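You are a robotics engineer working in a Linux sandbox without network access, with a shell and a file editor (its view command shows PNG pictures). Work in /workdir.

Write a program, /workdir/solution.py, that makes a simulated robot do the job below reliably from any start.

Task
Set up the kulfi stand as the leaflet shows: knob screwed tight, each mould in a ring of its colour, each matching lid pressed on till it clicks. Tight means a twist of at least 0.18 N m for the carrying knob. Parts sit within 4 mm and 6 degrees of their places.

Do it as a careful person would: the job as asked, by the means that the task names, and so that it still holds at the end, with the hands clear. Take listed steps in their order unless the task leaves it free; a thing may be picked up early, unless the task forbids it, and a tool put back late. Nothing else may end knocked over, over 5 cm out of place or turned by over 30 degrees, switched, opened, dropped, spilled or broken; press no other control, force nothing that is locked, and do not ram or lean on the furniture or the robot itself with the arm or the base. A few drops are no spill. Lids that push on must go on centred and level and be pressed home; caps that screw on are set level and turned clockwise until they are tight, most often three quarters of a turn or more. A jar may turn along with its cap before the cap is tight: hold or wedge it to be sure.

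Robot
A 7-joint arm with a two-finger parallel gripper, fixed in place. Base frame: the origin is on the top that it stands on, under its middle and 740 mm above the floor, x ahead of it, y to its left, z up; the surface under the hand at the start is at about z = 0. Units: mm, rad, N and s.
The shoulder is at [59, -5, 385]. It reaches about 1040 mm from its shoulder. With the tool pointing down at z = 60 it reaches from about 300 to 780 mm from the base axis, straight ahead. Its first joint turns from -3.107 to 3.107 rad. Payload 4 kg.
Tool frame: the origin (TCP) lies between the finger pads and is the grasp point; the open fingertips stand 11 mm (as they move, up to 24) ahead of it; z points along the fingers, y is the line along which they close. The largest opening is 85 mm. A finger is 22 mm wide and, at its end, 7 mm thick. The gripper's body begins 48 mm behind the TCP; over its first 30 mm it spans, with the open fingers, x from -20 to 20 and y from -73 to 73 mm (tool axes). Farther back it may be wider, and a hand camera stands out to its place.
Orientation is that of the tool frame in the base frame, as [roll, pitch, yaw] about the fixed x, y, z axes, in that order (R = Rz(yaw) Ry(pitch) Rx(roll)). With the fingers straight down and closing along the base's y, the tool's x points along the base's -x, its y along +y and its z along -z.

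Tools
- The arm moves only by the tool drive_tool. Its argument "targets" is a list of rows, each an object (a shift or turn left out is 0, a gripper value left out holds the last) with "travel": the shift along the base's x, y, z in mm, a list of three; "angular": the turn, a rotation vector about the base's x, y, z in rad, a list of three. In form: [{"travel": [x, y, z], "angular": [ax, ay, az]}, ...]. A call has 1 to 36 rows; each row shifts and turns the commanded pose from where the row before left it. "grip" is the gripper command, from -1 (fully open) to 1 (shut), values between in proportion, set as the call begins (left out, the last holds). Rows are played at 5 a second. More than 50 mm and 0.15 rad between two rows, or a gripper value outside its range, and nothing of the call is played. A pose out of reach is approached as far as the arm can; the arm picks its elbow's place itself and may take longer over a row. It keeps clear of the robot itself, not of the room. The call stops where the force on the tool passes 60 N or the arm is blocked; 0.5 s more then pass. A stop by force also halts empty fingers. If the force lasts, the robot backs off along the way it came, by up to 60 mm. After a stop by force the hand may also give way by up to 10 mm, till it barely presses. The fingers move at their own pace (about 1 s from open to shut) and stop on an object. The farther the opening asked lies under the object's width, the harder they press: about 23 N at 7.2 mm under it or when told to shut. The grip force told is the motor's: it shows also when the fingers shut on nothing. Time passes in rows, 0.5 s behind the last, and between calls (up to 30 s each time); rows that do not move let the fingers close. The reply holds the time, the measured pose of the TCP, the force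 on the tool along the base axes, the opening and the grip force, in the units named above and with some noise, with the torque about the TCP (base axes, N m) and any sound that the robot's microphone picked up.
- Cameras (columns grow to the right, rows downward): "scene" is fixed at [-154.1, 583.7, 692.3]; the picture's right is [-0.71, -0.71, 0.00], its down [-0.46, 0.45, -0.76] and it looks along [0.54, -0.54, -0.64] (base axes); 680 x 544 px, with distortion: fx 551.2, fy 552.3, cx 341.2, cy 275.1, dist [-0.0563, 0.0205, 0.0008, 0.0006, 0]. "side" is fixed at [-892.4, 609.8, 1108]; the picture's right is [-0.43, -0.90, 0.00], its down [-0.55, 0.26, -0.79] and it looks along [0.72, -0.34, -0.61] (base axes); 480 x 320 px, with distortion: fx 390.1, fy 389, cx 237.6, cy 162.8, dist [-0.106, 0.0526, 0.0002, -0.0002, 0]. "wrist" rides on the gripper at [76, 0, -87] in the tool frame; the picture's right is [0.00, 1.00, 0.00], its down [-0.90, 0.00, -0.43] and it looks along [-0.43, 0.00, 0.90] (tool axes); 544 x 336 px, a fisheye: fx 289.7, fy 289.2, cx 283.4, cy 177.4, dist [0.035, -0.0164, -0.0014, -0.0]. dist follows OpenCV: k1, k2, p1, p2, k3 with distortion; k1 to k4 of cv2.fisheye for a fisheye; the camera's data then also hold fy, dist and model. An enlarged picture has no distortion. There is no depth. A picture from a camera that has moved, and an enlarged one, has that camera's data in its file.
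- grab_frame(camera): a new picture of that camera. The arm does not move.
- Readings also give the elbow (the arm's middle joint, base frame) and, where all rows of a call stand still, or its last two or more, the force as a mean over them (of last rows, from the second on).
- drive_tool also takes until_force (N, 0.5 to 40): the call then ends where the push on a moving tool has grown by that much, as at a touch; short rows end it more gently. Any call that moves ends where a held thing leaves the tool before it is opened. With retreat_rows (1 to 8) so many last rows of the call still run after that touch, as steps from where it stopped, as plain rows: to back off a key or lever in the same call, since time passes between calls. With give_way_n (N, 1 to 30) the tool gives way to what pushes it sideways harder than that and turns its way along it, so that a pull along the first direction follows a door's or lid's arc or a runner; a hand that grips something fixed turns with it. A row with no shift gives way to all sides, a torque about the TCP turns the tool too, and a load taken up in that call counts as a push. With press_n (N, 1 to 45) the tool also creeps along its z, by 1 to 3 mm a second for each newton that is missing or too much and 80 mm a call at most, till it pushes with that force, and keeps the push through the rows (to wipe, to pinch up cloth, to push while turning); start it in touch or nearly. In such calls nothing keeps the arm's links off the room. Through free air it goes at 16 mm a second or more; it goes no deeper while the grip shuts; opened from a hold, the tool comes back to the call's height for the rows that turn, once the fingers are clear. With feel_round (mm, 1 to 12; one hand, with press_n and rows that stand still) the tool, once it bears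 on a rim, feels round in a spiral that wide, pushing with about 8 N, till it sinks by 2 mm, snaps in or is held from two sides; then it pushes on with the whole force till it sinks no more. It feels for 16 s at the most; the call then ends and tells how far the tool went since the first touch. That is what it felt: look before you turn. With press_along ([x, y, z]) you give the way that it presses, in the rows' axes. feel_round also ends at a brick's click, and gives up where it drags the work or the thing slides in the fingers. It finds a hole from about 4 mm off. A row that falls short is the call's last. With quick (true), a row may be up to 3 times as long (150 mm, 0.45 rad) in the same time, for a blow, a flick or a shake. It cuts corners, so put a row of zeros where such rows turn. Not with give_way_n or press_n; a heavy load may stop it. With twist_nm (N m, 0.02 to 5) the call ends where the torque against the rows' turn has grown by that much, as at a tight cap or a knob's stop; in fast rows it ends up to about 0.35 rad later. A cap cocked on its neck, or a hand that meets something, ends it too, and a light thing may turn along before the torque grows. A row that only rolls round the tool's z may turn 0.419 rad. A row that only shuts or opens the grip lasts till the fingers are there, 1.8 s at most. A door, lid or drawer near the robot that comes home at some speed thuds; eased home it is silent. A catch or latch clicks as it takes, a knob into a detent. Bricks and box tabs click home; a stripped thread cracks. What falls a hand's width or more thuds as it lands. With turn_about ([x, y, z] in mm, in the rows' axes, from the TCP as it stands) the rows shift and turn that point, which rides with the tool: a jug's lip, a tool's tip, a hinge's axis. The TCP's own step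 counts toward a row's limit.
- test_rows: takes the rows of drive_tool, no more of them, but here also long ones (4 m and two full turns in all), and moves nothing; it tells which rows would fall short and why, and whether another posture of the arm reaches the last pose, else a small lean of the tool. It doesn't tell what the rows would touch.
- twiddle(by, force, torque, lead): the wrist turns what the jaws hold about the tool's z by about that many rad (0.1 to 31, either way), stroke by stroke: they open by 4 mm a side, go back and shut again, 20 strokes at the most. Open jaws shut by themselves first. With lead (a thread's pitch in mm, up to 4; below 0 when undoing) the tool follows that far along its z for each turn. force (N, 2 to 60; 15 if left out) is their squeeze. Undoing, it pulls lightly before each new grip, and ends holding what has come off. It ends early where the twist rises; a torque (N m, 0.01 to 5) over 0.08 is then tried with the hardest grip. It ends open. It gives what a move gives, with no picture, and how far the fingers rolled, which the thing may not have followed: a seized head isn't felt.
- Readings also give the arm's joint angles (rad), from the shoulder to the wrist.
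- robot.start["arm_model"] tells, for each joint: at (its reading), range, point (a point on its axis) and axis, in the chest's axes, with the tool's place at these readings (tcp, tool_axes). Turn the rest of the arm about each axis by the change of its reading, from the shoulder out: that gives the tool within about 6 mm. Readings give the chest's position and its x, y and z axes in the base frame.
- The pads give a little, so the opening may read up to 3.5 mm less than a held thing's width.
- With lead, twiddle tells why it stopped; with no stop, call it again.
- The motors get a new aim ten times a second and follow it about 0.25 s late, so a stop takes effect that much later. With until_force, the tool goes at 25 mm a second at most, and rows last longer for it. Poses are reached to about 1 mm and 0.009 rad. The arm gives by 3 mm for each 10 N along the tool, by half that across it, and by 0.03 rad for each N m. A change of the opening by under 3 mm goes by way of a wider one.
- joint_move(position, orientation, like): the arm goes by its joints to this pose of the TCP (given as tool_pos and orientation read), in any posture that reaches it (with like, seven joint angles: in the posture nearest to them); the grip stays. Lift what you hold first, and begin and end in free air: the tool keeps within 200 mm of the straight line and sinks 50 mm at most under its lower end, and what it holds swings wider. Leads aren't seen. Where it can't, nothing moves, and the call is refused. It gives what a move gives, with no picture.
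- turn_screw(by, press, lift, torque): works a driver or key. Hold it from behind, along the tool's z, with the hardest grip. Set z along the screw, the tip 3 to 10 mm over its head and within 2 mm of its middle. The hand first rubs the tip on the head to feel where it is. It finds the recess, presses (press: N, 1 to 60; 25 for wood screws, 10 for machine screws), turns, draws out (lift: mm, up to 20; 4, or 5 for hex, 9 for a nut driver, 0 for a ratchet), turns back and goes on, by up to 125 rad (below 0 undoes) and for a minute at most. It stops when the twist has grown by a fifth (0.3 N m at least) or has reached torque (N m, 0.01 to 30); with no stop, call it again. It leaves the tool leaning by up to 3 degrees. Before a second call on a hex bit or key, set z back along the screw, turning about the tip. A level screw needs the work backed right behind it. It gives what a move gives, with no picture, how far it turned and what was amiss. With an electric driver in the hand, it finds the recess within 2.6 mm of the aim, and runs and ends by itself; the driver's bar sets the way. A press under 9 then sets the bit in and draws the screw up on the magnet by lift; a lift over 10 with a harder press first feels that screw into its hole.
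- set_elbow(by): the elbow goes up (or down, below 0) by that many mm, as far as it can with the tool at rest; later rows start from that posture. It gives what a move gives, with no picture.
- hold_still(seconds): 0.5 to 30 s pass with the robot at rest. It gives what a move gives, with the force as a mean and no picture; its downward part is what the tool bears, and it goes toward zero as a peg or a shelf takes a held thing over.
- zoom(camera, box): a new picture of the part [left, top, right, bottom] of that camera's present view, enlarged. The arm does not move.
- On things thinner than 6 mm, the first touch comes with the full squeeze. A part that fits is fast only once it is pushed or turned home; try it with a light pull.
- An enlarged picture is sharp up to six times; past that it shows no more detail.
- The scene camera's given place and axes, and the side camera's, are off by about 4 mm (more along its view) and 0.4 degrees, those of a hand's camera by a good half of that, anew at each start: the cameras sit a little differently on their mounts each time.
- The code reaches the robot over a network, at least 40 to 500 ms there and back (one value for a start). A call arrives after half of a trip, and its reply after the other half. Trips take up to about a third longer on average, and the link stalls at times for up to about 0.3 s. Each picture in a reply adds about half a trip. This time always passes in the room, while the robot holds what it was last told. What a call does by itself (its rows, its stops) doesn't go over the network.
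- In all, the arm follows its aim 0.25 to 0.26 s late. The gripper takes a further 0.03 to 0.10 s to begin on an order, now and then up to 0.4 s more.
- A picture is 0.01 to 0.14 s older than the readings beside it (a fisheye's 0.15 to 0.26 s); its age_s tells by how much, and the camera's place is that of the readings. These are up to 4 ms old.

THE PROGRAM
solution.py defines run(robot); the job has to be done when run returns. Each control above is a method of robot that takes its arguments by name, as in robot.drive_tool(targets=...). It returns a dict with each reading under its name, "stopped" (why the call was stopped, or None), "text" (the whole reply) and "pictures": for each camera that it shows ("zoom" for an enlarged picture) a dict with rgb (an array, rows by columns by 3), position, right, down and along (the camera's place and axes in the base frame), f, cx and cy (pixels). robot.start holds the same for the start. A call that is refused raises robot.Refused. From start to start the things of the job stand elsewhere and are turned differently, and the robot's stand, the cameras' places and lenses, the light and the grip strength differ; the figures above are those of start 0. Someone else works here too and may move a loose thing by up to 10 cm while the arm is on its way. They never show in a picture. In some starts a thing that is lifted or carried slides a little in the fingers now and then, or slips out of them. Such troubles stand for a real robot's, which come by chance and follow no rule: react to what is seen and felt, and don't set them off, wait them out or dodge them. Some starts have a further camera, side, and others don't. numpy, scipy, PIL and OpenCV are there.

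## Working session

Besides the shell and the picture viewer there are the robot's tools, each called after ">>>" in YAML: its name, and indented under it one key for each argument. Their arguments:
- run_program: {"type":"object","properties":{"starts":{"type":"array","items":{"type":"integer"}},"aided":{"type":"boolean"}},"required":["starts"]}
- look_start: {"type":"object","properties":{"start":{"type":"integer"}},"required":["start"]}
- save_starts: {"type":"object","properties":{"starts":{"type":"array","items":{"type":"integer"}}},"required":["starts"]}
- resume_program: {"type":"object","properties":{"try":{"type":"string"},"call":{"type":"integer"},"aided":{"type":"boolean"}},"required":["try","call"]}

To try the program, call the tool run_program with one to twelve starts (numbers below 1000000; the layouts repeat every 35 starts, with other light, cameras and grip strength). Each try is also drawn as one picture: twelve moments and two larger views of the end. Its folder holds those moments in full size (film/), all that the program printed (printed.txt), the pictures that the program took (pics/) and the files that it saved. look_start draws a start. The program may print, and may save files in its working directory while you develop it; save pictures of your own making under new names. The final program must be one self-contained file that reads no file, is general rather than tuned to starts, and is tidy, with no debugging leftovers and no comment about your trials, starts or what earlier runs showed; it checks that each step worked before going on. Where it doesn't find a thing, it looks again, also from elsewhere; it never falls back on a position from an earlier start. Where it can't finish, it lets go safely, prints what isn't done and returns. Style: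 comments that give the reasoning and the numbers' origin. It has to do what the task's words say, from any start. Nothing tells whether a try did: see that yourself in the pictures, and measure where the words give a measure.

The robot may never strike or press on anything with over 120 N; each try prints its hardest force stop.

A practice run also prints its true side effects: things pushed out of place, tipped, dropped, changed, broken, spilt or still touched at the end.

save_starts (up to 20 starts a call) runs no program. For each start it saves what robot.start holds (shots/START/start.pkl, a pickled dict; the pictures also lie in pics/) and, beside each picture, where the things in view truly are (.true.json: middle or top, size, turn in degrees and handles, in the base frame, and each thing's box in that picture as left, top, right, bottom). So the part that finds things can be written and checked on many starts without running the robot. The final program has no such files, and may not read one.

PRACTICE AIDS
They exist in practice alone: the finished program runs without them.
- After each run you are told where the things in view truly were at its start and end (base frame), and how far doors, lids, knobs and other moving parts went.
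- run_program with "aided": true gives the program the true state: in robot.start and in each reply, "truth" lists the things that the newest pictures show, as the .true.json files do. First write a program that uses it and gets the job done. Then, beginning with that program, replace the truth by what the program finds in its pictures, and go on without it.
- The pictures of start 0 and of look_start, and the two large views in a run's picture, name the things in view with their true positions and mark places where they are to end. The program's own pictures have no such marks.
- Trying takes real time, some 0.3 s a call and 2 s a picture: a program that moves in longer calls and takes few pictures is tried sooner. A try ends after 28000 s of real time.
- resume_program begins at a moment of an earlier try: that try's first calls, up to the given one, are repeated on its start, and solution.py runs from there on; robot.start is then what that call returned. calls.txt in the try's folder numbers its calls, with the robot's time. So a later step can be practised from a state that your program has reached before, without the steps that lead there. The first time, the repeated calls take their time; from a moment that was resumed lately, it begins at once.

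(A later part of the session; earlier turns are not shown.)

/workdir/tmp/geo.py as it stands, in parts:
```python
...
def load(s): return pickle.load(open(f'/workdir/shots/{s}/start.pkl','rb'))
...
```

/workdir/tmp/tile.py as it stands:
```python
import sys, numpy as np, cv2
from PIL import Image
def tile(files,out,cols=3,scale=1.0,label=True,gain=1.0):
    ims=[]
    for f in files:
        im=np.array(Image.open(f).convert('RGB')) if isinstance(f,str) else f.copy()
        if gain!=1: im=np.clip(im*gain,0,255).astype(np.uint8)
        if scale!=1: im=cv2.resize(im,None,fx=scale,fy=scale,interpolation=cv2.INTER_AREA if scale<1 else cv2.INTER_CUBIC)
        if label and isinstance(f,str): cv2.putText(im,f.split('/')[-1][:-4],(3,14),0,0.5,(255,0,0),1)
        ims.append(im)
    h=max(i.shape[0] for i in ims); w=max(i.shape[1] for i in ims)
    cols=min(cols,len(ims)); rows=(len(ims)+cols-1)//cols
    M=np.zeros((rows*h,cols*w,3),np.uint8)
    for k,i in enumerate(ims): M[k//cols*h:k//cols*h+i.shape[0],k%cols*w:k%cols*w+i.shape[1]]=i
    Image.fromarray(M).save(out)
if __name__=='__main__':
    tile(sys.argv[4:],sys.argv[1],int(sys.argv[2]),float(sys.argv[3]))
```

View /workdir/tmp/a.png

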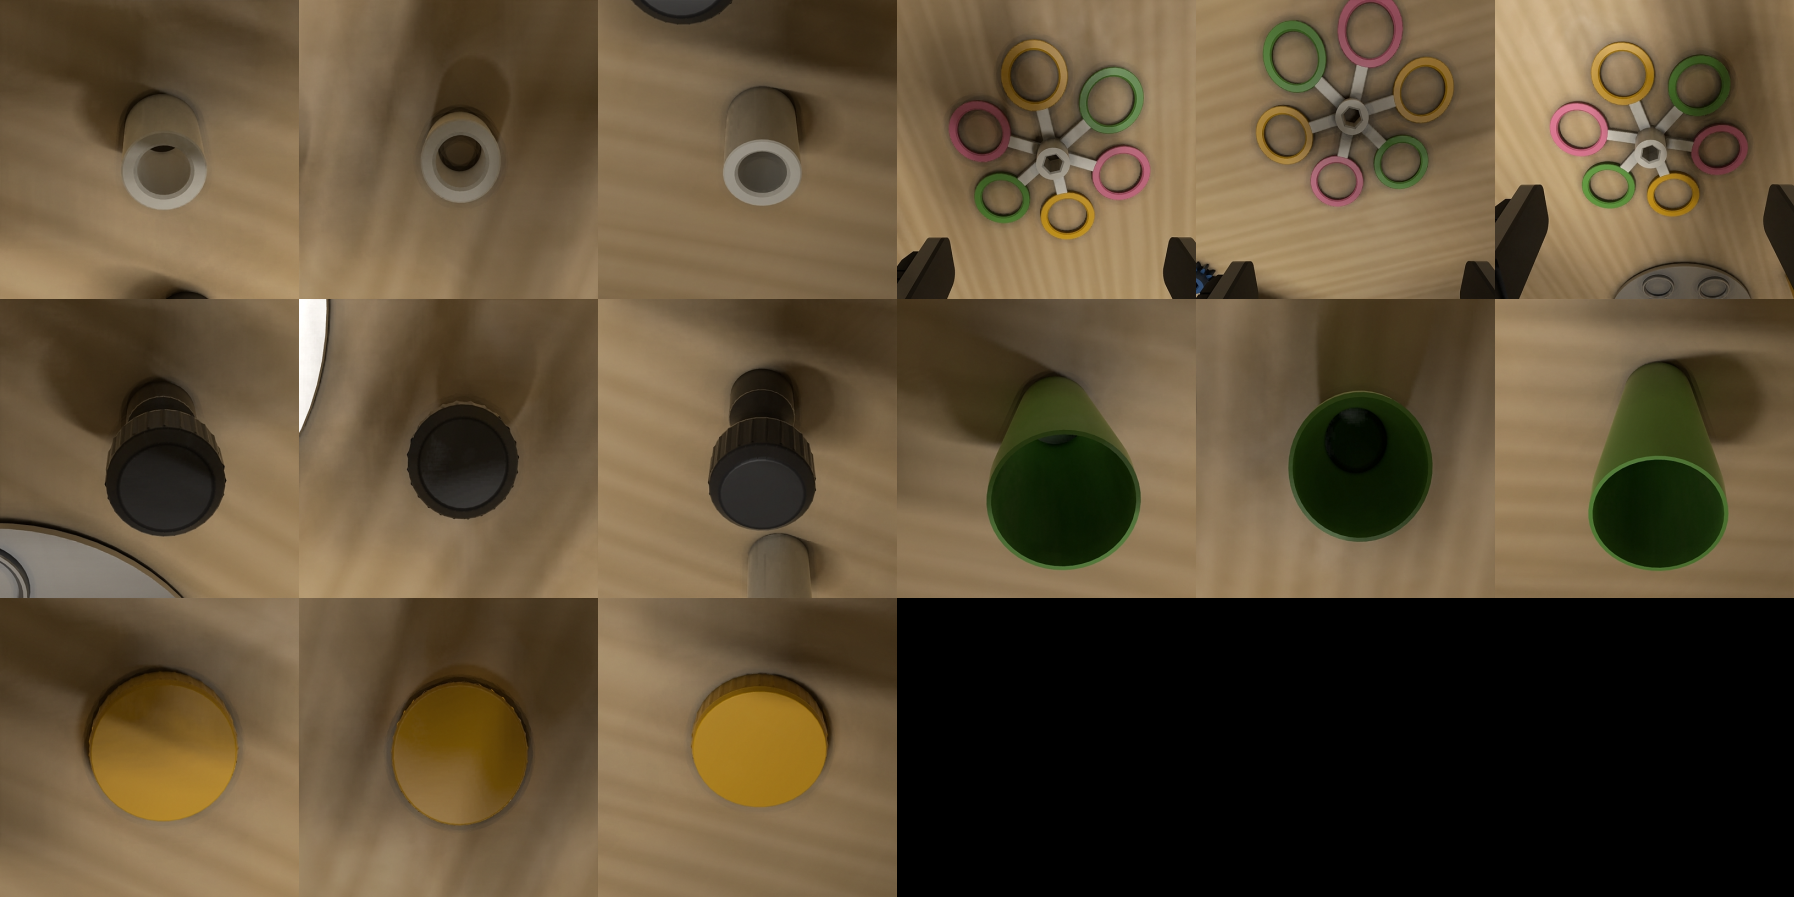

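```bash
cd /workdir && ls runs/012_start13/pics | head -8; cat runs/012_start13/pics/$(ls runs/012_start13/pics | grep json | sed -n 5p); echo; df -h /workdir | tail -1
cat > src/p00_head.py <<'E'
"""Sets up the kulfi stand: spacer, ring rack, knob, six moulds, six lids, in the leaflet's order.

Everything is found with the hand's camera, by pulling edge models of the parts onto the pictures.
Each part is looked at just before it is gripped, again in the hand just before it is put in,
and once more when it has been let go. Units: mm, rad, N; base frame unless said otherwise.
"""
from dataclasses import dataclass, field, replace

import cv2
import numpy as np
from scipy.spatial.transform import Rotation

UP = np.array([0.0, 0.0, 1.0])
SIXTH = np.pi / 3


class Trouble(Exception):
    """A step did not work."""


def rot(vector):
    return cv2.Rodrigues(np.asarray(vector, float))[0]


def norm(vectors):
    return np.linalg.norm(vectors, axis=-1)


def unit(vectors):
    return vectors / (norm(vectors)[..., None] + 1e-12)


def level(bearing):
    """Level unit vectors with these bearings."""
    return np.stack([np.cos(bearing), np.sin(bearing), np.zeros_like(bearing, float)], -1)


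def bearing(vectors):
    return np.arctan2(vectors[..., 1], vectors[..., 0])


def wrap(angle, period=2 * np.pi):
    return (angle + period / 2) % period - period / 2


def raised(pose, by):
    """The pose or point, `by` mm higher."""
    return pose + by * np.eye(np.shape(pose)[-1])[2]

E
cat > src/p10_arm.py <<'E'

# ---------------------------------------------------------------- the arm
# A pose is [x, y, z, heading, tilt]: the TCP, the bearing of the hand's camera from it, and the
# turn about the fingers' closing line, which always stays level (above 0 the camera rises).

SHOULDER = np.array([60.0, 0.0, 385.0])            # on the first joint's axis
UPPER_ARM, FOREARM, WRIST = 421.0, 314.5, 309.5    # between the joints of the arm's model
CAMERA = np.array([76.0, 0.0, -87.0])              # in the tool frame
OPEN = 85.0


def tool_axes(poses):
    """The tool's x, y and z, as rows."""
    out, tilt = level(poses[..., 3]), poses[..., 4, None]
    return np.stack([out * np.cos(tilt) + UP * np.sin(tilt), np.cross(out, UP),
                     out * np.sin(tilt) - UP * np.cos(tilt)], -2)


def fingertip(opening):
    """How far the fingertips stand ahead of the TCP: they swing on links of 57.5 mm."""
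    return np.sqrt(57.5 ** 2 - (opening / 2 - 5.5) ** 2) - 33


def posture(poses):
    """The arm with its elbow up: elbow, wrist, and how far (rad) its joints are from their ends."""
    axes = tool_axes(poses)
    wrist = poses[..., :3] - WRIST * axes[..., 2, :]
    span, way = norm(wrist - SHOULDER), unit(wrist - SHOULDER)
    side = unit(np.cross(UP, way))
    bend = np.arccos(np.clip((span ** 2 - UPPER_ARM ** 2 - FOREARM ** 2) / (2 * UPPER_ARM * FOREARM), -1, 1))
    rise = np.arctan2(FOREARM * np.sin(bend), UPPER_ARM + FOREARM * np.cos(bend))[..., None]
    elbow = SHOULDER + UPPER_ARM * (way * np.cos(rise) + np.cross(way, side) * np.sin(rise))
    hinge = np.cross(unit(wrist - elbow), axes[..., 2, :])
    roll = np.arctan2((hinge * axes[..., 0, :]).sum(-1), -(hinge * axes[..., 1, :]).sum(-1))
    spin = poses[..., 3] - bearing(poses[..., :3] - SHOULDER)
    roll = spin + wrap(roll - spin)
    # The elbow ends at 2.53 and is slow when nearly straight, the wrist must not pass through
    # straight, and the last joint ends at 3.05 but drifts by some tenths as the elbow swings.
    slack = [4 * (2.52 - bend), bend - 0.4, (hinge * side).sum(-1) - 0.2, 2.75 - np.abs(roll)]
    return elbow, wrist, np.min(slack, axis=0)


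class Arm:
    """Moves start from the measured pose, so a call that ends early cannot mislead the next."""

    def __init__(self, robot):
        self.robot, self.state = robot, robot.start
        self.asked = OPEN    # the opening last asked for

    @property
    def tcp(self):
        return np.array(self.state["tool_pos"], float)

    @property
    def axes(self):
        return Rotation.from_euler("xyz", self.state["orientation"]).as_matrix().T

    @property
    def pose(self):
        _, y, z = self.axes
        heading = np.arctan2(y[0], -y[1])
        near = bearing(self.tcp - SHOULDER) + self.state["joint angles"][6]
        return np.array([*self.tcp, near + wrap(heading - near), np.arctan2(z @ level(heading), -z[2])])

    def drive(self, rows, **options):
        """Plays rows of [shift, turn]. Returns why it stopped, or None."""
        self.state = self.robot.drive_tool(
            targets=[{"travel": row[:3], "angular": row[3:]} for row in np.array(rows, float).tolist()],
            **options)
        if any(key.startswith("out of reach") for key in self.state):
            raise Trouble("a pose was out of reach")
        return self.state["stopped"]

    def rows(self, path):
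        """Rows along straight legs; a leg begins and ends at half pace to keep its corners."""
        poses = [self.pose]
        for goal in path:
            start = poses[-1]
            change = goal - start
            count = max(norm(change[:3]) / 46, norm(change[3:]) / 0.135)    # a row: 50 mm, 0.15 rad
            pace = np.ones(1) if count < 0.5 else np.r_[0.5, np.ones(int(np.ceil(count - 1))), 0.5]
            poses += list(start + change * (np.cumsum(pace) / pace.sum())[:, None])
        poses = np.array(poses)
        axes = tool_axes(poses)
        axes[0] = self.axes
        turns = Rotation.from_matrix(axes[1:].transpose(0, 2, 1) @ axes[:-1]).as_rotvec()
        return np.hstack([np.diff(poses[:, :3], axis=0), turns])

    def follow(self, path, **options):
        """Goes through free air; any stop is trouble."""
        rows = self.rows(path)
        for part in np.array_split(rows, -(-len(rows) // 36)):
            if self.drive(part, **options):
                raise Trouble(self.state["stopped"])

    def shift(self, by, step=25, **options):
        count = max(1, int(np.ceil(norm(by) / step)))
        return self.drive([np.r_[by / count, 0, 0, 0]] * count, **options)

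    def settle(self, pose, point=np.zeros(3), within=0.5):
        """Takes out the 1 to 3 mm that the joints' friction leaves, at a point in the tool frame."""
        goal = pose[:3] + point @ tool_axes(pose)
        for _ in range(5):
            error = goal - self.tcp - point @ self.axes
            if norm(error * [1, 1, 0.4]) < within:
                return
            if self.shift(0.7 * error):
                raise Trouble(self.state["stopped"])

    def order(self, opening):
        """The option that sets the gripper to this opening."""
        self.asked = opening
        return {"grip": float(np.clip(1 - 2 * opening / OPEN, -1, 1))}

    def grip(self, opening):
        self.drive([np.zeros(6)], **self.order(opening))

    def raise_elbow(self):
        """The elbow swings aside as the hand turns; the checks for reach and room assume it up."""
        if self.state["elbow"][2] < posture(self.pose)[0][2] - 30:
            self.state = self.robot.set_elbow(by=300)

E
cat > tmp/spy.py <<'E'

# ======== dev only
import pickle as _pickle
np.set_printoptions(precision=2, suppress=True, linewidth=200)
_LOG = open('log.txt', 'w')
def log(*a): print(*a, file=_LOG, flush=True)
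_SKIP = ('stopped','text','time','tool_pos','orientation','force','wrist_torque','opening','finger_force','joint angles','elbow',"joints allow a turn about the tool's z of",'chest position','chest axes','truth','pictures','arm_model','mean force')
class Spy:
    def __init__(s, robot):
        s.robot, s.start, s.Refused, s.n = robot, robot.start, robot.Refused, 0
        s.out = open('calls.pkl', 'wb'); s.truth = robot.start.get('truth'); s.keep('start', {}, robot.start)
    def keep(s, name, kw, r):
        q = dict(r); q['pictures'] = {c: {k: v for k, v in p.items() if k != 'rgb'} for c, p in (r.get('pictures') or {}).items()}
        _pickle.dump((name, kw, q), s.out); s.out.flush()
    def __getattr__(s, name):
        def call(**kw):
            r = getattr(s.robot, name)(**kw); s.n += 1; s.keep(name, kw, r)
            if r.get('truth'): s.truth = r['truth']
            o = {k: v for k, v in kw.items() if k != 'targets'}
            if 'targets' in kw: o['n'] = len(kw['targets']); o['d'] = np.round(np.sum([t['travel'] for t in kw['targets']], 0), 1).tolist()
            if 'tool_pos' in r and name not in ('zoom', 'grab_frame'):
                log(f'#{s.n}', name, o, 't', r['time'], r['tool_pos'], 'F', r['force'], 'Mz', r['wrist_torque'][2], 'w', r['opening'], 'q', np.round(r['joint angles'], 1), r['stopped'] or '', {k: v for k, v in r.items() if k not in _SKIP and k not in str(r['stopped'])} or '')
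            else: log(f'#{s.n}', name, o, r['text'][:200] if name == 'test_rows' else '')
            return r
        return call
E
cat > tmp/exp.py <<'E'
def run(robot):
    robot = Spy(robot); arm = Arm(robot); p = robot.start['pictures']['scene']
    az0 = bearing(p['position'] - p['along'] * p['position'][2] / p['along'][2] - SHOULDER)
    def P(az, r, z, spin, tilt): return np.r_[SHOULDER * [1, 1, 0] + r * level(az) + z * UP, az + spin, tilt]
    def go(*path):
        log('slack', [posture(q)[2] for q in path]); arm.follow(path); log('err', arm.pose - path[-1], 'elbow', arm.state['elbow'], posture(arm.pose)[0]); arm.raise_elbow()
    q = arm.pose; az = bearing(q[:3] - SHOULDER); log(q)
    side = 1 if az > az0 else -1
    go(np.r_[q[:2], 400, q[3:]], P(az, 380, 400, q[3] - az, 0), P(az0 + 0.1 + side * 0.65, 380, 400, 0, 0.1))
    for d, r, t in [(side * .65, 380, 0.1), (side * .65, 390, 0.6), (0, 390, 0.6), (-side * .65, 390, 0.6), (-side * .65, 380, 0.1), (0, 380, 0.1)]:
        go(P(az0 + 0.1 + d, r, 400, 0, t)); robot.grab_frame(camera='wrist')
        if t > .5: robot.zoom(camera='wrist', box=[122, 0, 444, 200])
    robot.grab_frame(camera='scene')
    S = np.array([t['centre'] for t in robot.start['truth'] if t['name'] == 'kulfi stand'][0]) * [1, 1, 0]; az = bearing(S - SHOULDER)
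    for d, off, z in [(1.7, 20, 190), (0, -10, 180), (-1.7, 20, 190)]:
        q = np.r_[S + z * UP - off * level(az + d), az + d, 0]
        while posture(q)[2] < 0.15: q[:3] += 5 * level(az)
        go(q); robot.zoom(camera='wrist', box=[150, 0, 420, 270])
E
cat src/p00_head.py src/p10_arm.py tmp/spy.py tmp/exp.py > solution.py; python3 -c "
exec(open('src/p00_head.py').read()+open('src/p10_arm.py').read())
for q in ([500,0,100,0,0],[500,0,100,1,0],[500,0,100,-2.5,0],[300,0,60,0,0],[900,0,40,0,.6],[200,0,40,0,-.4],[450,0,400,0,.6],[500,0,100,1.5,.6]): print(q,[np.round(x,2) for x in posture(np.array(q,float))])"
```

```text
000_scene.json
000_scene.png
000_side.json
000_side.png
000_wrist.json
000_wrist.png
005_wrist.json
005_wrist.png
{"position": [266.9, -279.2, 496.7], "right": [-0.7222, -0.6916, -0.0047], "down": [-0.635, 0.6658, -0.3918], "along": [0.2742, -0.2801, -0.92], "f": 289.7, "cx": 283.4, "cy": 177.4, "fy": 289.2, "dist": [0.035, -0.0164, -0.0014, -0.0], "model": "fisheye", "age_s": 0.198}
/dev/vda        252G  1.7G   80G   3% /
[500, 0, 100, 0, 0] [array([352.85,   0.  , 687.45]), array([500. ,   0. , 409.5]), np.float64(0.27)]
[500, 0, 100, 1, 0] [array([352.85,   0.  , 687.45]), array([500. ,   0. , 409.5]), np.float64(0.27)]
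[500, 0, 100, -2.5, 0] [array([352.85,   0.  , 687.45]), array([500. ,   0. , 409.5]), np.float64(0.25)]
[300, 0, 60, 0, 0] [array([362.59,   0.  , 677.71]), array([300. ,   0. , 369.5]), np.float64(-0.4)]
[900, 0, 40, 0, 0.6] [array([470.25,   0.  , 479.53]), array([725.24,   0.  , 295.44]), np.float64(0.14)]
[200, 0, 40, 0, -0.4] [array([403.49,   0.  , 628.43]), array([320.52,   0.  , 325.07]), np.float64(-0.07)]
[450, 0, 400, 0, 0.6] [array([ -3.44,   0.  , 801.19]), array([275.24,   0.  , 655.44]), np.float64(0.27)]
[500, 0, 100, 1.5, 0.6] [array([ 368.49, -125.75,  642.42]), array([ 487.64, -174.32,  355.44]), np.float64(0.17)]
```

```bash
cd /workdir && python3 - <<'E'
s=open('src/p10_arm.py').read()
a=s.index("    hinge = np.cross"); b=s.index("class Arm:")
s=s[:a]+'''    spin = poses[..., 3] - bearing(wrist - SHOULDER)
    # The elbow ends at 2.53 and is slow when nearly straight; the last joint ends at 3.05, but
    # drifts by some tenths as the elbow swings.
    return elbow, wrist, np.min([4 * (2.52 - bend), bend - 0.4, 2.75 - np.abs(spin)], axis=0)


'''+s[b:]
s=s.replace('''near = bearing(self.tcp - SHOULDER) + self.state["joint angles"][6]''','''near = bearing(self.tcp - SHOULDER) + sum(self.state["joint angles"][4::2])''')
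open('src/p10_arm.py','w').write(s)
E
cat src/p00_head.py src/p10_arm.py tmp/spy.py tmp/exp.py > solution.py; mv src/p10_view.py src/p20_view.py
```

```text
(no output)
```

>>> run_program:
  starts: [2,10,12,13,16,22,32,34]
  aided: true

```text
start 2: the program ran to its end; ended at 31 s after 24 calls; force stops 0; side effects: none; picture: runs/013_start2/film.png
truly, at the start (base frame, mm): kulfi stand middle [420.0, -58.0, 44.0], turned -138.0 degrees; spacer tube middle [489.0, 126.0, 18.0], turned 98.0 degrees; ring rack middle [226.0, 110.0, 15.0], turned -48.0 degrees; kulfi mould middle [685.0, -168.0, 40.0], turned -152.0 degrees; kulfi mould middle [574.0, -25.0, 40.0], turned -178.0 degrees; kulfi mould middle [623.0, 45.0, 40.0], turned 15.0 degrees; kulfi mould middle [413.0, -229.0, 40.0], turned -45.0 degrees; kulfi mould middle [849.0, -10.0, 40.0], turned -104.0 degrees; kulfi mould middle [796.0, 68.0, 40.0], turned -113.0 degrees; carrying knob middle [321.0, 276.0, 29.0], turned -94.0 degrees; mould lid middle [448.0, -313.0, 7.0], turned 178.0 degrees; mould lid middle [744.0, -100.0, 7.0], turned -9.0 degrees; mould lid middle [653.0, -239.0, 7.0], turned 175.0 degrees; mould lid middle [589.0, -287.0, 7.0], turned -71.0 degrees; mould lid middle [493.0, -192.0, 7.0], turned -22.0 degrees; mould lid middle [602.0, -150.0, 7.0], turned -44.0 degrees
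truly, at the end (base frame, mm): kulfi stand middle [420.0, -58.0, 44.0], turned -138.0 degrees; spacer tube middle [489.0, 126.0, 18.0], turned 98.0 degrees; ring rack middle [226.0, 110.0, 15.0], turned -48.0 degrees; kulfi mould middle [685.0, -168.0, 40.0], turned -152.0 degrees; kulfi mould middle [574.0, -25.0, 40.0], turned -178.0 degrees; kulfi mould middle [623.0, 45.0, 40.0], turned 15.0 degrees; kulfi mould middle [413.0, -229.0, 40.0], turned -45.0 degrees; kulfi mould middle [849.0, -10.0, 40.0], turned -104.0 degrees; kulfi mould middle [796.0, 68.0, 40.0], turned -113.0 degrees; carrying knob middle [321.0, 276.0, 29.0], turned -94.0 degrees; mould lid middle [448.0, -313.0, 7.0], turned 178.0 degrees; mould lid middle [744.0, -100.0, 7.0], turned -9.0 degrees; mould lid middle [653.0, -239.0, 7.0], turned 175.0 degrees; mould lid middle [589.0, -287.0, 7.0], turned -71.0 degrees; mould lid middle [493.0, -192.0, 7.0], turned -22.0 degrees; mould lid middle [602.0, -150.0, 7.0], turned -44.0 degrees

start 10: the program ran to its end; ended at 29 s after 23 calls; force stops 0; side effects: none; picture: runs/013_start10/film.png
truly, at the start (base frame, mm): kulfi stand middle [217.0, 184.0, 44.0], turned -1.0 degrees; spacer tube middle [374.0, 323.0, 18.0], turned -38.0 degrees; ring rack middle [-9.0, 262.0, 15.0], turned 0.0 degrees; kulfi mould middle [541.0, 164.0, 40.0], turned -156.0 degrees; kulfi mould middle [366.0, 196.0, 40.0], turned -155.0 degrees; kulfi mould middle [470.0, 441.0, 40.0], turned 179.0 degrees; kulfi mould middle [406.0, 396.0, 40.0], turned 57.0 degrees; kulfi mould middle [537.0, 496.0, 40.0], turned 101.0 degrees; kulfi mould middle [467.0, 221.0, 40.0], turned -60.0 degrees; carrying knob middle [22.0, 383.0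, 29.0], turned 174.0 degrees; mould lid middle [489.0, 322.0, 7.0], turned 87.0 degrees; mould lid middle [241.0, 356.0, 7.0], turned 98.0 degrees; mould lid middle [378.0, 117.0, 7.0], turned 22.0 degrees; mould lid middle [490.0, -50.0, 7.0], turned 115.0 degrees; mould lid middle [302.0, 51.0, 7.0], turned -174.0 degrees; mould lid middle [465.0, 73.0, 7.0], turned -4.0 degrees
truly, at the end (base frame, mm): kulfi stand middle [217.0, 184.0, 44.0], turned -1.0 degrees; spacer tube middle [374.0, 323.0, 18.0], turned -38.0 degrees; ring rack middle [-9.0, 262.0, 15.0], turned 0.0 degrees; kulfi mould middle [541.0, 164.0, 40.0], turned -156.0 degrees; kulfi mould middle [366.0, 196.0, 40.0], turned -155.0 degrees; kulfi mould middle [470.0, 441.0, 40.0], turned 179.0 degrees; kulfi mould middle [406.0, 396.0, 40.0], turned 57.0 degrees; kulfi mould middle [537.0, 496.0, 40.0], turned 101.0 degrees; kulfi mould middle [467.0, 221.0, 40.0], turned -60.0 degrees; carrying knob middle [22.0, 383.0, 29.0], turned 174.0 degrees; mould lid middle [489.0, 322.0, 7.0], turned 87.0 degrees; mould lid middle [241.0, 356.0, 7.0], turned 98.0 degrees; mould lid middle [378.0, 117.0, 7.0], turned 22.0 degrees; mould lid middle [490.0, -50.0, 7.0], turned 115.0 degrees; mould lid middle [302.0, 51.0, 7.0], turned -174.0 degrees; mould lid middle [465.0, 73.0, 7.0], turned -4.0 degrees

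start 12: the program ran to its end; ended at 28 s after 23 calls; force stops 0; side effects: none; picture: runs/013_start12/film.png
truly, at the start (base frame, mm): kulfi stand middle [465.0, 295.0, 44.0], turned 0.0 degrees; spacer tube middle [482.0, 418.0, 18.0], turned -56.0 degrees; ring rack middle [239.0, 261.0, 15.0], turned 32.0 degrees; kulfi mould middle [477.0, 476.0, 40.0], turned -158.0 degrees; kulfi mould middle [604.0, 346.0, 40.0], turned -15.0 degrees; kulfi mould middle [678.0, 576.0, 40.0], turned 93.0 degrees; kulfi mould middle [718.0, 310.0, 40.0], turned -85.0 degrees; kulfi mould middle [776.0, 385.0, 40.0], turned 135.0 degrees; kulfi mould middle [622.0, 454.0, 40.0], turned -115.0 degrees; carrying knob middle [202.0, 407.0, 29.0], turned -15.0 degrees; mould lid middle [442.0, 120.0, 7.0], turned -155.0 degrees; mould lid middle [792.0, 281.0, 7.0], turned -161.0 degrees; mould lid middle [569.0, 61.0, 7.0], turned 146.0 degrees; mould lid middle [742.0, 130.0, 7.0], turned -68.0 degrees; mould lid middle [620.0, 191.0, 7.0], turned -14.0 degrees; mould lid middle [647.0, 269.0, 7.0], turned 24.0 degrees
truly, at the end (base frame, mm): kulfi stand middle [465.0, 295.0, 44.0], turned 0.0 degrees; spacer tube middle [482.0, 418.0, 18.0], turned -56.0 degrees; ring rack middle [239.0, 261.0, 15.0], turned 32.0 degrees; kulfi mould middle [477.0, 476.0, 40.0], turned -158.0 degrees; kulfi mould middle [604.0, 346.0, 40.0], turned -15.0 degrees; kulfi mould middle [678.0, 576.0, 40.0], turned 93.0 degrees; kulfi mould middle [718.0, 310.0, 40.0], turned -85.0 degrees; kulfi mould middle [776.0, 385.0, 40.0], turned 135.0 degrees; kulfi mould middle [622.0, 454.0, 40.0], turned -115.0 degrees; carrying knob middle [202.0, 407.0, 29.0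], turned -15.0 degrees; mould lid middle [442.0, 120.0, 7.0], turned -155.0 degrees; mould lid middle [792.0, 281.0, 7.0], turned -161.0 degrees; mould lid middle [569.0, 61.0, 7.0], turned 146.0 degrees; mould lid middle [742.0, 130.0, 7.0], turned -68.0 degrees; mould lid middle [620.0, 191.0, 7.0], turned -14.0 degrees; mould lid middle [647.0, 269.0, 7.0], turned 24.0 degrees

start 13: the program ran to its end; ended at 31 s after 23 calls; force stops 0; side effects: none; picture: runs/013_start13/film.png
truly, at the start (base frame, mm): kulfi stand middle [345.0, -69.0, 44.0], turned -35.0 degrees; spacer tube middle [154.0, -141.0, 18.0], turned 170.0 degrees; ring rack middle [248.0, 175.0, 15.0], turned 16.0 degrees; kulfi mould middle [810.0, -43.0, 40.0], turned 114.0 degrees; kulfi mould middle [374.0, -453.0, 40.0], turned 165.0 degrees; kulfi mould middle [450.0, 94.0, 40.0], turned 140.0 degrees; kulfi mould middle [204.0, -252.0, 40.0], turned -36.0 degrees; kulfi mould middle [571.0, -58.0, 40.0], turned -112.0 degrees; kulfi mould middle [617.0, -112.0, 40.0], turned -28.0 degrees; carrying knob middle [537.0, -163.0, 29.0], turned -158.0 degrees; mould lid middle [717.0, -51.0, 7.0], turned -40.0 degrees; mould lid middle [539.0, -256.0, 7.0], turned -78.0 degrees; mould lid middle [644.0, -212.0, 7.0], turned 169.0 degrees; mould lid middle [469.0, -377.0, 7.0], turned -59.0 degrees; mould lid middle [418.0, -204.0, 7.0], turned -36.0 degrees; mould lid middle [316.0, -290.0, 7.0], turned -112.0 degrees
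truly, at the end (base frame, mm): kulfi stand middle [345.0, -69.0, 44.0], turned -35.0 degrees; spacer tube middle [154.0, -141.0, 18.0], turned 170.0 degrees; ring rack middle [248.0, 175.0, 15.0], turned 16.0 degrees; kulfi mould middle [810.0, -43.0, 40.0], turned 114.0 degrees; kulfi mould middle [374.0, -453.0, 40.0], turned 165.0 degrees; kulfi mould middle [450.0, 94.0, 40.0], turned 140.0 degrees; kulfi mould middle [204.0, -252.0, 40.0], turned -36.0 degrees; kulfi mould middle [571.0, -58.0, 40.0], turned -112.0 degrees; kulfi mould middle [617.0, -112.0, 40.0], turned -28.0 degrees; carrying knob middle [537.0, -163.0, 29.0], turned -158.0 degrees; mould lid middle [717.0, -51.0, 7.0], turned -40.0 degrees; mould lid middle [539.0, -256.0, 7.0], turned -78.0 degrees; mould lid middle [644.0, -212.0, 7.0], turned 169.0 degrees; mould lid middle [469.0, -377.0, 7.0], turned -59.0 degrees; mould lid middle [418.0, -204.0, 7.0], turned -36.0 degrees; mould lid middle [316.0, -290.0, 7.0], turned -112.0 degrees

start 16: the program ran to its end; ended at 41 s after 24 calls; force stops 0; side effects: none; picture: runs/013_start16/film.png
truly, at the start (base frame, mm): kulfi stand middle [475.0, -37.0, 44.0], turned -44.0 degrees; spacer tube middle [467.0, 122.0, 18.0], turned -49.0 degrees; ring rack middle [276.0, 106.0, 15.0], turned -16.0 degrees; kulfi mould middle [628.0, -9.0, 40.0], turned 136.0 degrees; kulfi mould middle [362.0, -214.0, 40.0], turned -38.0 degrees; kulfi mould middle [778.0, 26.0, 40.0], turned 41.0 degrees; kulfi mould middle [838.0, -87.0, 40.0], turned -82.0 degrees; kulfi mould middle [729.0, -33.0, 40.0], turned -87.0 degrees; kulfi mould middle [657.0, -89.0, 40.0], turned 89.0 degrees; carrying knob middle [577.0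, 37.0, 29.0], turned -46.0 degrees; mould lid middle [482.0, -235.0, 7.0], turned -152.0 degrees; mould lid middle [412.0, -323.0, 7.0], turned -82.0 degrees; mould lid middle [583.0, -262.0, 7.0], turned -14.0 degrees; mould lid middle [682.0, -294.0, 7.0], turned 61.0 degrees; mould lid middle [558.0, -168.0, 7.0], turned -31.0 degrees; mould lid middle [736.0, -157.0, 7.0], turned -142.0 degrees
truly, at the end (base frame, mm): kulfi stand middle [475.0, -37.0, 44.0], turned -44.0 degrees; spacer tube middle [467.0, 122.0, 18.0], turned -49.0 degrees; ring rack middle [276.0, 106.0, 15.0], turned -16.0 degrees; kulfi mould middle [628.0, -9.0, 40.0], turned 136.0 degrees; kulfi mould middle [362.0, -214.0, 40.0], turned -38.0 degrees; kulfi mould middle [778.0, 26.0, 40.0], turned 41.0 degrees; kulfi mould middle [838.0, -87.0, 40.0], turned -82.0 degrees; kulfi mould middle [729.0, -33.0, 40.0], turned -87.0 degrees; kulfi mould middle [657.0, -89.0, 40.0], turned 89.0 degrees; carrying knob middle [577.0, 37.0, 29.0], turned -46.0 degrees; mould lid middle [482.0, -235.0, 7.0], turned -152.0 degrees; mould lid middle [412.0, -323.0, 7.0], turned -82.0 degrees; mould lid middle [583.0, -262.0, 7.0], turned -14.0 degrees; mould lid middle [682.0, -294.0, 7.0], turned 61.0 degrees; mould lid middle [558.0, -168.0, 7.0], turned -31.0 degrees; mould lid middle [736.0, -157.0, 7.0], turned -142.0 degrees

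start 22: the program ran to its end; ended at 37 s after 23 calls; force stops 0; side effects: none; picture: runs/013_start22/film.png
truly, at the start (base frame, mm): kulfi stand middle [502.0, -85.0, 44.0], turned -45.0 degrees; spacer tube middle [846.0, -151.0, 18.0], turned 24.0 degrees; ring rack middle [368.0, 121.0, 15.0], turned 74.0 degrees; kulfi mould middle [644.0, -174.0, 40.0], turned 115.0 degrees; kulfi mould middle [709.0, -116.0, 40.0], turned -37.0 degrees; kulfi mould middle [586.0, 64.0, 40.0], turned 36.0 degrees; kulfi mould middle [790.0, -95.0, 40.0], turned -166.0 degrees; kulfi mould middle [918.0, -126.0, 40.0], turned -83.0 degrees; kulfi mould middle [668.0, 1.0, 40.0], turned -145.0 degrees; carrying knob middle [667.0, -272.0, 29.0], turned 17.0 degrees; mould lid middle [825.0, -221.0, 7.0], turned -126.0 degrees; mould lid middle [392.0, -220.0, 7.0], turned 15.0 degrees; mould lid middle [494.0, -395.0, 7.0], turned -48.0 degrees; mould lid middle [585.0, -249.0, 7.0], turned -134.0 degrees; mould lid middle [551.0, -314.0, 7.0], turned -17.0 degrees; mould lid middle [686.0, -350.0, 7.0], turned 131.0 degrees
truly, at the end (base frame, mm): kulfi stand middle [502.0, -85.0, 44.0], turned -45.0 degrees; spacer tube middle [846.0, -151.0, 18.0], turned 24.0 degrees; ring rack middle [368.0, 121.0, 15.0], turned 74.0 degrees; kulfi mould middle [644.0, -174.0, 40.0], turned 115.0 degrees; kulfi mould middle [709.0, -116.0, 40.0], turned -37.0 degrees; kulfi mould middle [586.0, 64.0, 40.0], turned 36.0 degrees; kulfi mould middle [790.0, -95.0, 40.0], turned -166.0 degrees; kulfi mould middle [918.0, -126.0, 40.0], turned -83.0 degrees; kulfi mould middle [668.0, 1.0, 40.0], turned -145.0 degrees; carrying knob middle [667.0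, -272.0, 29.0], turned 17.0 degrees; mould lid middle [825.0, -221.0, 7.0], turned -126.0 degrees; mould lid middle [392.0, -220.0, 7.0], turned 15.0 degrees; mould lid middle [494.0, -395.0, 7.0], turned -48.0 degrees; mould lid middle [585.0, -249.0, 7.0], turned -134.0 degrees; mould lid middle [551.0, -314.0, 7.0], turned -17.0 degrees; mould lid middle [686.0, -350.0, 7.0], turned 131.0 degrees

start 32: the program ran to its end; ended at 29 s after 24 calls; force stops 0; side effects: none; picture: runs/013_start32/film.png
truly, at the start (base frame, mm): kulfi stand middle [311.0, -92.0, 44.0], turned -35.0 degrees; spacer tube middle [710.0, -89.0, 18.0], turned 14.0 degrees; ring rack middle [228.0, 229.0, 15.0], turned 53.0 degrees; kulfi mould middle [777.0, 55.0, 40.0], turned 134.0 degrees; kulfi mould middle [635.0, -129.0, 40.0], turned -90.0 degrees; kulfi mould middle [392.0, 57.0, 40.0], turned -22.0 degrees; kulfi mould middle [476.0, 52.0, 40.0], turned -48.0 degrees; kulfi mould middle [761.0, -163.0, 40.0], turned -30.0 degrees; kulfi mould middle [515.0, -12.0, 40.0], turned 12.0 degrees; carrying knob middle [433.0, 112.0, 29.0], turned -33.0 degrees; mould lid middle [516.0, -161.0, 7.0], turned -3.0 degrees; mould lid middle [398.0, -420.0, 7.0], turned 112.0 degrees; mould lid middle [601.0, 4.0, 7.0], turned -140.0 degrees; mould lid middle [417.0, -233.0, 7.0], turned -105.0 degrees; mould lid middle [537.0, -336.0, 7.0], turned -158.0 degrees; mould lid middle [614.0, -256.0, 7.0], turned -66.0 degrees
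truly, at the end (base frame, mm): kulfi stand middle [311.0, -92.0, 44.0], turned -35.0 degrees; spacer tube middle [710.0, -89.0, 18.0], turned 14.0 degrees; ring rack middle [228.0, 229.0, 15.0], turned 53.0 degrees; kulfi mould middle [777.0, 55.0, 40.0], turned 134.0 degrees; kulfi mould middle [635.0, -129.0, 40.0], turned -90.0 degrees; kulfi mould middle [392.0, 57.0, 40.0], turned -22.0 degrees; kulfi mould middle [476.0, 52.0, 40.0], turned -48.0 degrees; kulfi mould middle [761.0, -163.0, 40.0], turned -30.0 degrees; kulfi mould middle [515.0, -12.0, 40.0], turned 12.0 degrees; carrying knob middle [433.0, 112.0, 29.0], turned -33.0 degrees; mould lid middle [516.0, -161.0, 7.0], turned -3.0 degrees; mould lid middle [398.0, -420.0, 7.0], turned 112.0 degrees; mould lid middle [601.0, 4.0, 7.0], turned -140.0 degrees; mould lid middle [417.0, -233.0, 7.0], turned -105.0 degrees; mould lid middle [537.0, -336.0, 7.0], turned -158.0 degrees; mould lid middle [614.0, -256.0, 7.0], turned -66.0 degrees

start 34: the program crashed; ended at 21 s after 20 calls; force stops 0; side effects: none; picture: runs/013_start34/film.png
truly, at the start (base frame, mm): kulfi stand middle [293.0, -263.0, 44.0], turned -91.0 degrees; spacer tube middle [449.0, -213.0, 18.0], turned 58.0 degrees; ring rack middle [295.0, -3.0, 15.0], turned -56.0 degrees; kulfi mould middle [377.0, -572.0, 40.0], turned -145.0 degrees; kulfi mould middle [339.0, -483.0, 40.0], turned -18.0 degrees; kulfi mould middle [201.0, -517.0, 40.0], turned -69.0 degrees; kulfi mould middle [471.0, -321.0, 40.0], turned -158.0 degrees; kulfi mould middle [449.0, -531.0, 40.0], turned -39.0 degrees; kulfi mould middle [321.0, -405.0, 40.0], turned 176.0 degrees; carrying knob middle [215.0, -421.0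, 29.0], turned -81.0 degrees; mould lid middle [40.0, -339.0, 7.0], turned -71.0 degrees; mould lid middle [115.0, -449.0, 7.0], turned 66.0 degrees; mould lid middle [270.0, -488.0, 7.0], turned -84.0 degrees; mould lid middle [296.0, -598.0, 7.0], turned 25.0 degrees; mould lid middle [558.0, -466.0, 7.0], turned -126.0 degrees; mould lid middle [85.0, -231.0, 7.0], turned 166.0 degrees
truly, at the end (base frame, mm): kulfi stand middle [293.0, -263.0, 44.0], turned -91.0 degrees; spacer tube middle [449.0, -213.0, 18.0], turned 58.0 degrees; ring rack middle [295.0, -3.0, 15.0], turned -56.0 degrees; kulfi mould middle [377.0, -572.0, 40.0], turned -145.0 degrees; kulfi mould middle [339.0, -483.0, 40.0], turned -18.0 degrees; kulfi mould middle [201.0, -517.0, 40.0], turned -69.0 degrees; kulfi mould middle [471.0, -321.0, 40.0], turned -158.0 degrees; kulfi mould middle [449.0, -531.0, 40.0], turned -39.0 degrees; kulfi mould middle [321.0, -405.0, 40.0], turned 176.0 degrees; carrying knob middle [215.0, -421.0, 29.0], turned -81.0 degrees; mould lid middle [40.0, -339.0, 7.0], turned -71.0 degrees; mould lid middle [115.0, -449.0, 7.0], turned 66.0 degrees; mould lid middle [270.0, -488.0, 7.0], turned -84.0 degrees; mould lid middle [296.0, -598.0, 7.0], turned 25.0 degrees; mould lid middle [558.0, -466.0, 7.0], turned -126.0 degrees; mould lid middle [85.0, -231.0, 7.0], turned 166.0 degrees
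Traceback (most recent call last):
  File "solution.py", line 210, in run
    go(q); robot.zoom(camera='wrist', box=[150, 0, 420, 270])
    ~~^^^
  File "solution.py", line 198, in go
    log('slack', [posture(q)[2] for q in path]); arm.follow(path); log('err', arm.pose - path[-1], 'elbow', arm.state['elbow'], posture(arm.pose)[0]); arm.raise_elbow()
                                                 ~~~~~~~~~~^^^^^^
  File "solution.py", line 138, in follow
    if self.drive(part, **options):
       ~~~~~~~~~~^^^^^^^^^^^^^^^^^
  File "solution.py", line 116, in drive
    raise Trouble("a pose was out of reach")
<run_path>.Trouble: a pose was out of reach
```

```bash
cd /workdir && tail -n 4 runs/013_start34/log.txt | cut -c1-400; grep -h -E "drive|elbow" runs/013_start16/log.txt | cut -c1-200 | head -24; ls runs/013_start16/pics | tr '\n' ' '
```

```text
#18 grab_frame {'camera': 'wrist'} 
#19 grab_frame {'camera': 'scene'} 
slack [np.float64(0.9940232238387674)]
#20 drive_tool {'n': 15, 'd': [-9.4, 25.9, -209.4]} t 21.3 [288.8, -300.2, 377.0] F [-0.3, 0.3, -0.2] Mz 0.03 w 85.2 q [-3.1 -0.5 -1.6  1.8 -0.6  1.3  0.9]  {'out of reach, approached as far as the arm can': 'row 3 (row 3: joint 1 at its end (1 is at the shoulder); short by 17.0 mm and 0.122 rad)'}
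#1 drive_tool {'n': 30, 'd': [-14.2, -73.5, 30.6]} t 6.7 [425.4, -105.2, 399.9] F [-0.8, 0.7, 0.2] Mz -0.02 w 85.3 q [ 2.1 -0.2  2.3  1.8  0.1  1.2 -0.1]  
err [ 0.48  0.78 -0.1  -0.   -0.  ] elbow [99.2, -43.4, 802.9] [108.23 -13.86 803.  ]
#2 drive_tool {'n': 1, 'd': [-0.5, -0.8, 0.1]} t 7.8 [425.6, -105.1, 399.8] F [0.4, -0.2, 0.4] Mz 0.02 w 85.3 q [ 2.1 -0.2  2.3  1.8  0.1  1.2 -0.1]  
err [ 0.68  0.88 -0.2  -0.   -0.  ] elbow [99.2, -43.4, 802.9] [108.41 -13.9  802.98]
#4 drive_tool {'n': 5, 'd': [8.9, -3.7, 0.2]} t 11.6 [434.7, -109.2, 400.8] F [-0.3, -0.2, 0.2] Mz 0.0 w 85.3 q [ 1.  -0.4  0.9  2.2  0.7  0.7 -0.8]  
err [ 0.17 -0.43  0.8   0.    0.  ] elbow [-15.2, -119.7, 781.0] [ -1.7   18.07 801.06]
#7 drive_tool {'n': 7, 'd': [-10.7, 249.3, -0.8]} t 14.9 [423.7, 140.2, 398.8] F [0.0, -0.6, 0.1] Mz 0.03 w 85.3 q [ 1.4 -0.3  0.8  2.2  0.5  0.6 -0.5]  
err [-0.28  0.13 -1.2   0.   -0.  ] elbow [46.4, -105.8, 793.5] [  1.34 -22.45 801.29]
#10 drive_tool {'n': 7, 'd': [-158.7, 191.6, 1.2]} t 18.3 [262.1, 330.3, 398.7] F [-0.2, -0.9, -0.7] Mz 0.03 w 85.3 q [ 1.8 -0.2  0.6  2.2  0.4  0.5 -0.4]  
err [-2.89 -1.48 -1.3  -0.01  0.  ] elbow [81.7, -81.8, 795.4] [ 26.35 -56.42 800.84]
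#13 drive_tool {'n': 5, 'd': [-2.4, -7.0, 1.3]} t 21.5 [261.9, 323.4, 402.0] F [-0.7, 0.2, 0.5] Mz -0.03 w 85.3 q [ 1.7  0.1  0.7  1.8 -0.1  1.2  0.1]  
err [2.17 0.12 2.   0.   0.01] elbow [63.5, 58.0, 800.8] [ 85.72  41.12 803.2 ]
#15 drive_tool {'n': 7, 'd': [152.7, -186.9, -2.0]} t 24.4 [414.0, 135.1, 398.9] F [0.1, 1.2, -0.2] Mz -0.01 w 85.3 q [ 1.3  0.2  1.1  1.8 -0.2  1.2  0.2]  
err [-0.65 -1.38 -1.1  -0.   -0.  ] elbow [90.8, 69.3, 797.3] [106.5   17.75 803.05]
#18 drive_tool {'n': 11, 'd': [61.8, -192.1, -208.9]} t 28.5 [475.1, -56.0, 190.6] F [-0.1, -0.9, -0.1] Mz 0.0 w 85.3 q [ 0.1  0.6  0.3  1.9 -0.2  0.7  2. ]  
err [-0.71  0.98  0.6   0.   -0.  ] elbow [283.6, 14.1, 740.6] [278.13 -28.94 743.92]
#20 drive_tool {'n': 14, 'd': [9.9, 18.1, -10.6]} t 32.7 [486.4, -38.0, 180.6] F [0.0, 0.1, 0.2] Mz 0.02 w 85.3 q [ 0.4  0.7  0.8  1.9 -0.6  0.8  0.6]  
err [ 1.44 -0.11  0.6  -0.   -0.  ] elbow [308.8, 102.2, 707.0] [291.31 -20.61 736.16]
#22 drive_tool {'n': 14, 'd': [-7.1, 20.5, 9.4]} t 36.9 [479.3, -17.2, 190.0] F [0.4, -0.2, 0.6] Mz 0.01 w 85.3 q [ 0.7  0.8  1.2  1.9 -0.9  1.1 -0.9]  
err [-0.03  0.27  0.   -0.    0.  ] elbow [313.6, 202.5, 659.0] [280.94  -8.58 743.27]
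#23 set_elbow {'by': 300} t 39.9 [480.1, -16.6, 190.3] F [0.2, 0.2, -0.5] Mz 0.04 w 85.3 q [ 0.1  0.6  0.2  1.9 -0.2  0.7 -1.6]  {'out of reach, approached as far as the arm can': 'row 1'}
000_scene.json 000_scene.png 000_side.json 000_side.png 000_wrist.json 000_wrist.png 004_wrist.json 004_wrist.png 006_wrist.json 006_wrist.png 008_zoom.json 008_zoom.png 010_wrist.json 010_wrist.png 011_zoom.json 011_zoom.png 014_wrist.json 014_wrist.png 015_zoom.json 015_zoom.png 017_wrist.json 017_wrist.png 020_wrist.json 020_wrist.png 021_scene.json 021_scene.png 023_zoom.json 023_zoom.png 026_zoom.json 026_zoom.png 030_zoom.json 030_zoom.png 
```

```bash
cd /workdir
cat > tmp/rec.py <<'E'
import pickle, glob, json, numpy as np
from PIL import Image
def calls(d):
    """recorded calls with pictures restored"""
    d=d if d.startswith('/') else '/workdir/runs/'+d
    f=open(d+'/calls.pkl','rb'); out=[]
    while True:
        try: out.append(pickle.load(f))
        except Exception: break
    files=sorted(glob.glob(d+'/pics/*.png')); start={x.split('_')[-1][:-4]:x for x in files if '/000_' in x}; rest=[x for x in files if '/000_' not in x]
    for i,(name,kw,r) in enumerate(out):
        for c,p in r['pictures'].items():
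            x=start[c] if i==0 else rest.pop(0)
            p['file']=x
    return out
def pic(r,c=None):
    p=dict(r['pictures'][c] if c else list(r['pictures'].values())[0]); p['rgb']=np.array(Image.open(p['file']).convert('RGB')); return p
E
python3 - <<'E'
import sys; sys.path.insert(0,'tmp')
from geo import *
from rec import *
from tile import tile
print([list(np.round(load(k)['joint angles'],1)) for k in range(0,35,3)].__repr__().replace('np.float64','').replace('(','').replace(')',''))
ims=[]
for s in (10,22):
    C=calls(f'013_start{s}'); print([(i,list(r['pictures'])) for i,(n,k,r) in enumerate(C) if r['pictures']]); 
    ims+=[pic(r)['rgb'] for n,k,r in C if n=='grab_frame' and k['camera']=='wrist']
tile(ims,'tmp/a.png',4,0.85)
print([r for n,k,r in C if n=='zoom'][0].keys())
E
```

```text
[[-0.2, 0.6, -0.8, 1.6, 0.5, 1.2, 2.4], [-0.6, 0.5, 0.2, 1.4, -0.1, 1.3, -2.4], [-0.9, 0.3, 0.1, 1.6, -0.0, 1.2, -2.1], [0.2, 0.7, -0.5, 1.4, 0.3, 1.1, 2.4], [0.2, 0.5, 0.8, 1.4, -0.4, 1.3, -2.5], [0.0, 0.7, -0.6, 1.4, 0.4, 1.2, 2.4], [0.2, 0.8, -0.5, 1.2, 0.4, 1.2, 2.4], [-0.7, 0.7, -1.3, 1.6, 0.7, 1.4, 2.4], [-0.8, 0.5, 0.1, 1.5, -0.0, 1.1, -2.3], [-1.0, 0.3, 0.1, 1.6, -0.0, 1.2, -2.1], [-0.5, 0.7, -1.0, 1.5, 0.6, 1.3, 2.6], [-0.4, 0.5, 0.4, 1.4, -0.2, 1.3, -2.4]]
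[(0, ['scene', 'wrist', 'side']), (3, ['wrist']), (5, ['wrist']), (6, ['zoom']), (8, ['wrist']), (9, ['zoom']), (11, ['wrist']), (12, ['zoom']), (14, ['wrist']), (16, ['wrist']), (17, ['scene']), (19, ['zoom']), (21, ['zoom']), (23, ['zoom'])]
[(0, ['scene', 'wrist', 'side']), (3, ['wrist']), (5, ['wrist']), (6, ['zoom']), (8, ['wrist']), (9, ['zoom']), (11, ['wrist']), (12, ['zoom']), (14, ['wrist']), (16, ['wrist']), (17, ['scene']), (19, ['zoom']), (21, ['zoom']), (23, ['zoom'])]
dict_keys(['stopped', 'text', '1.32 times; it has an f, cx and cy of its own', 'truth', 'pictures'])
```

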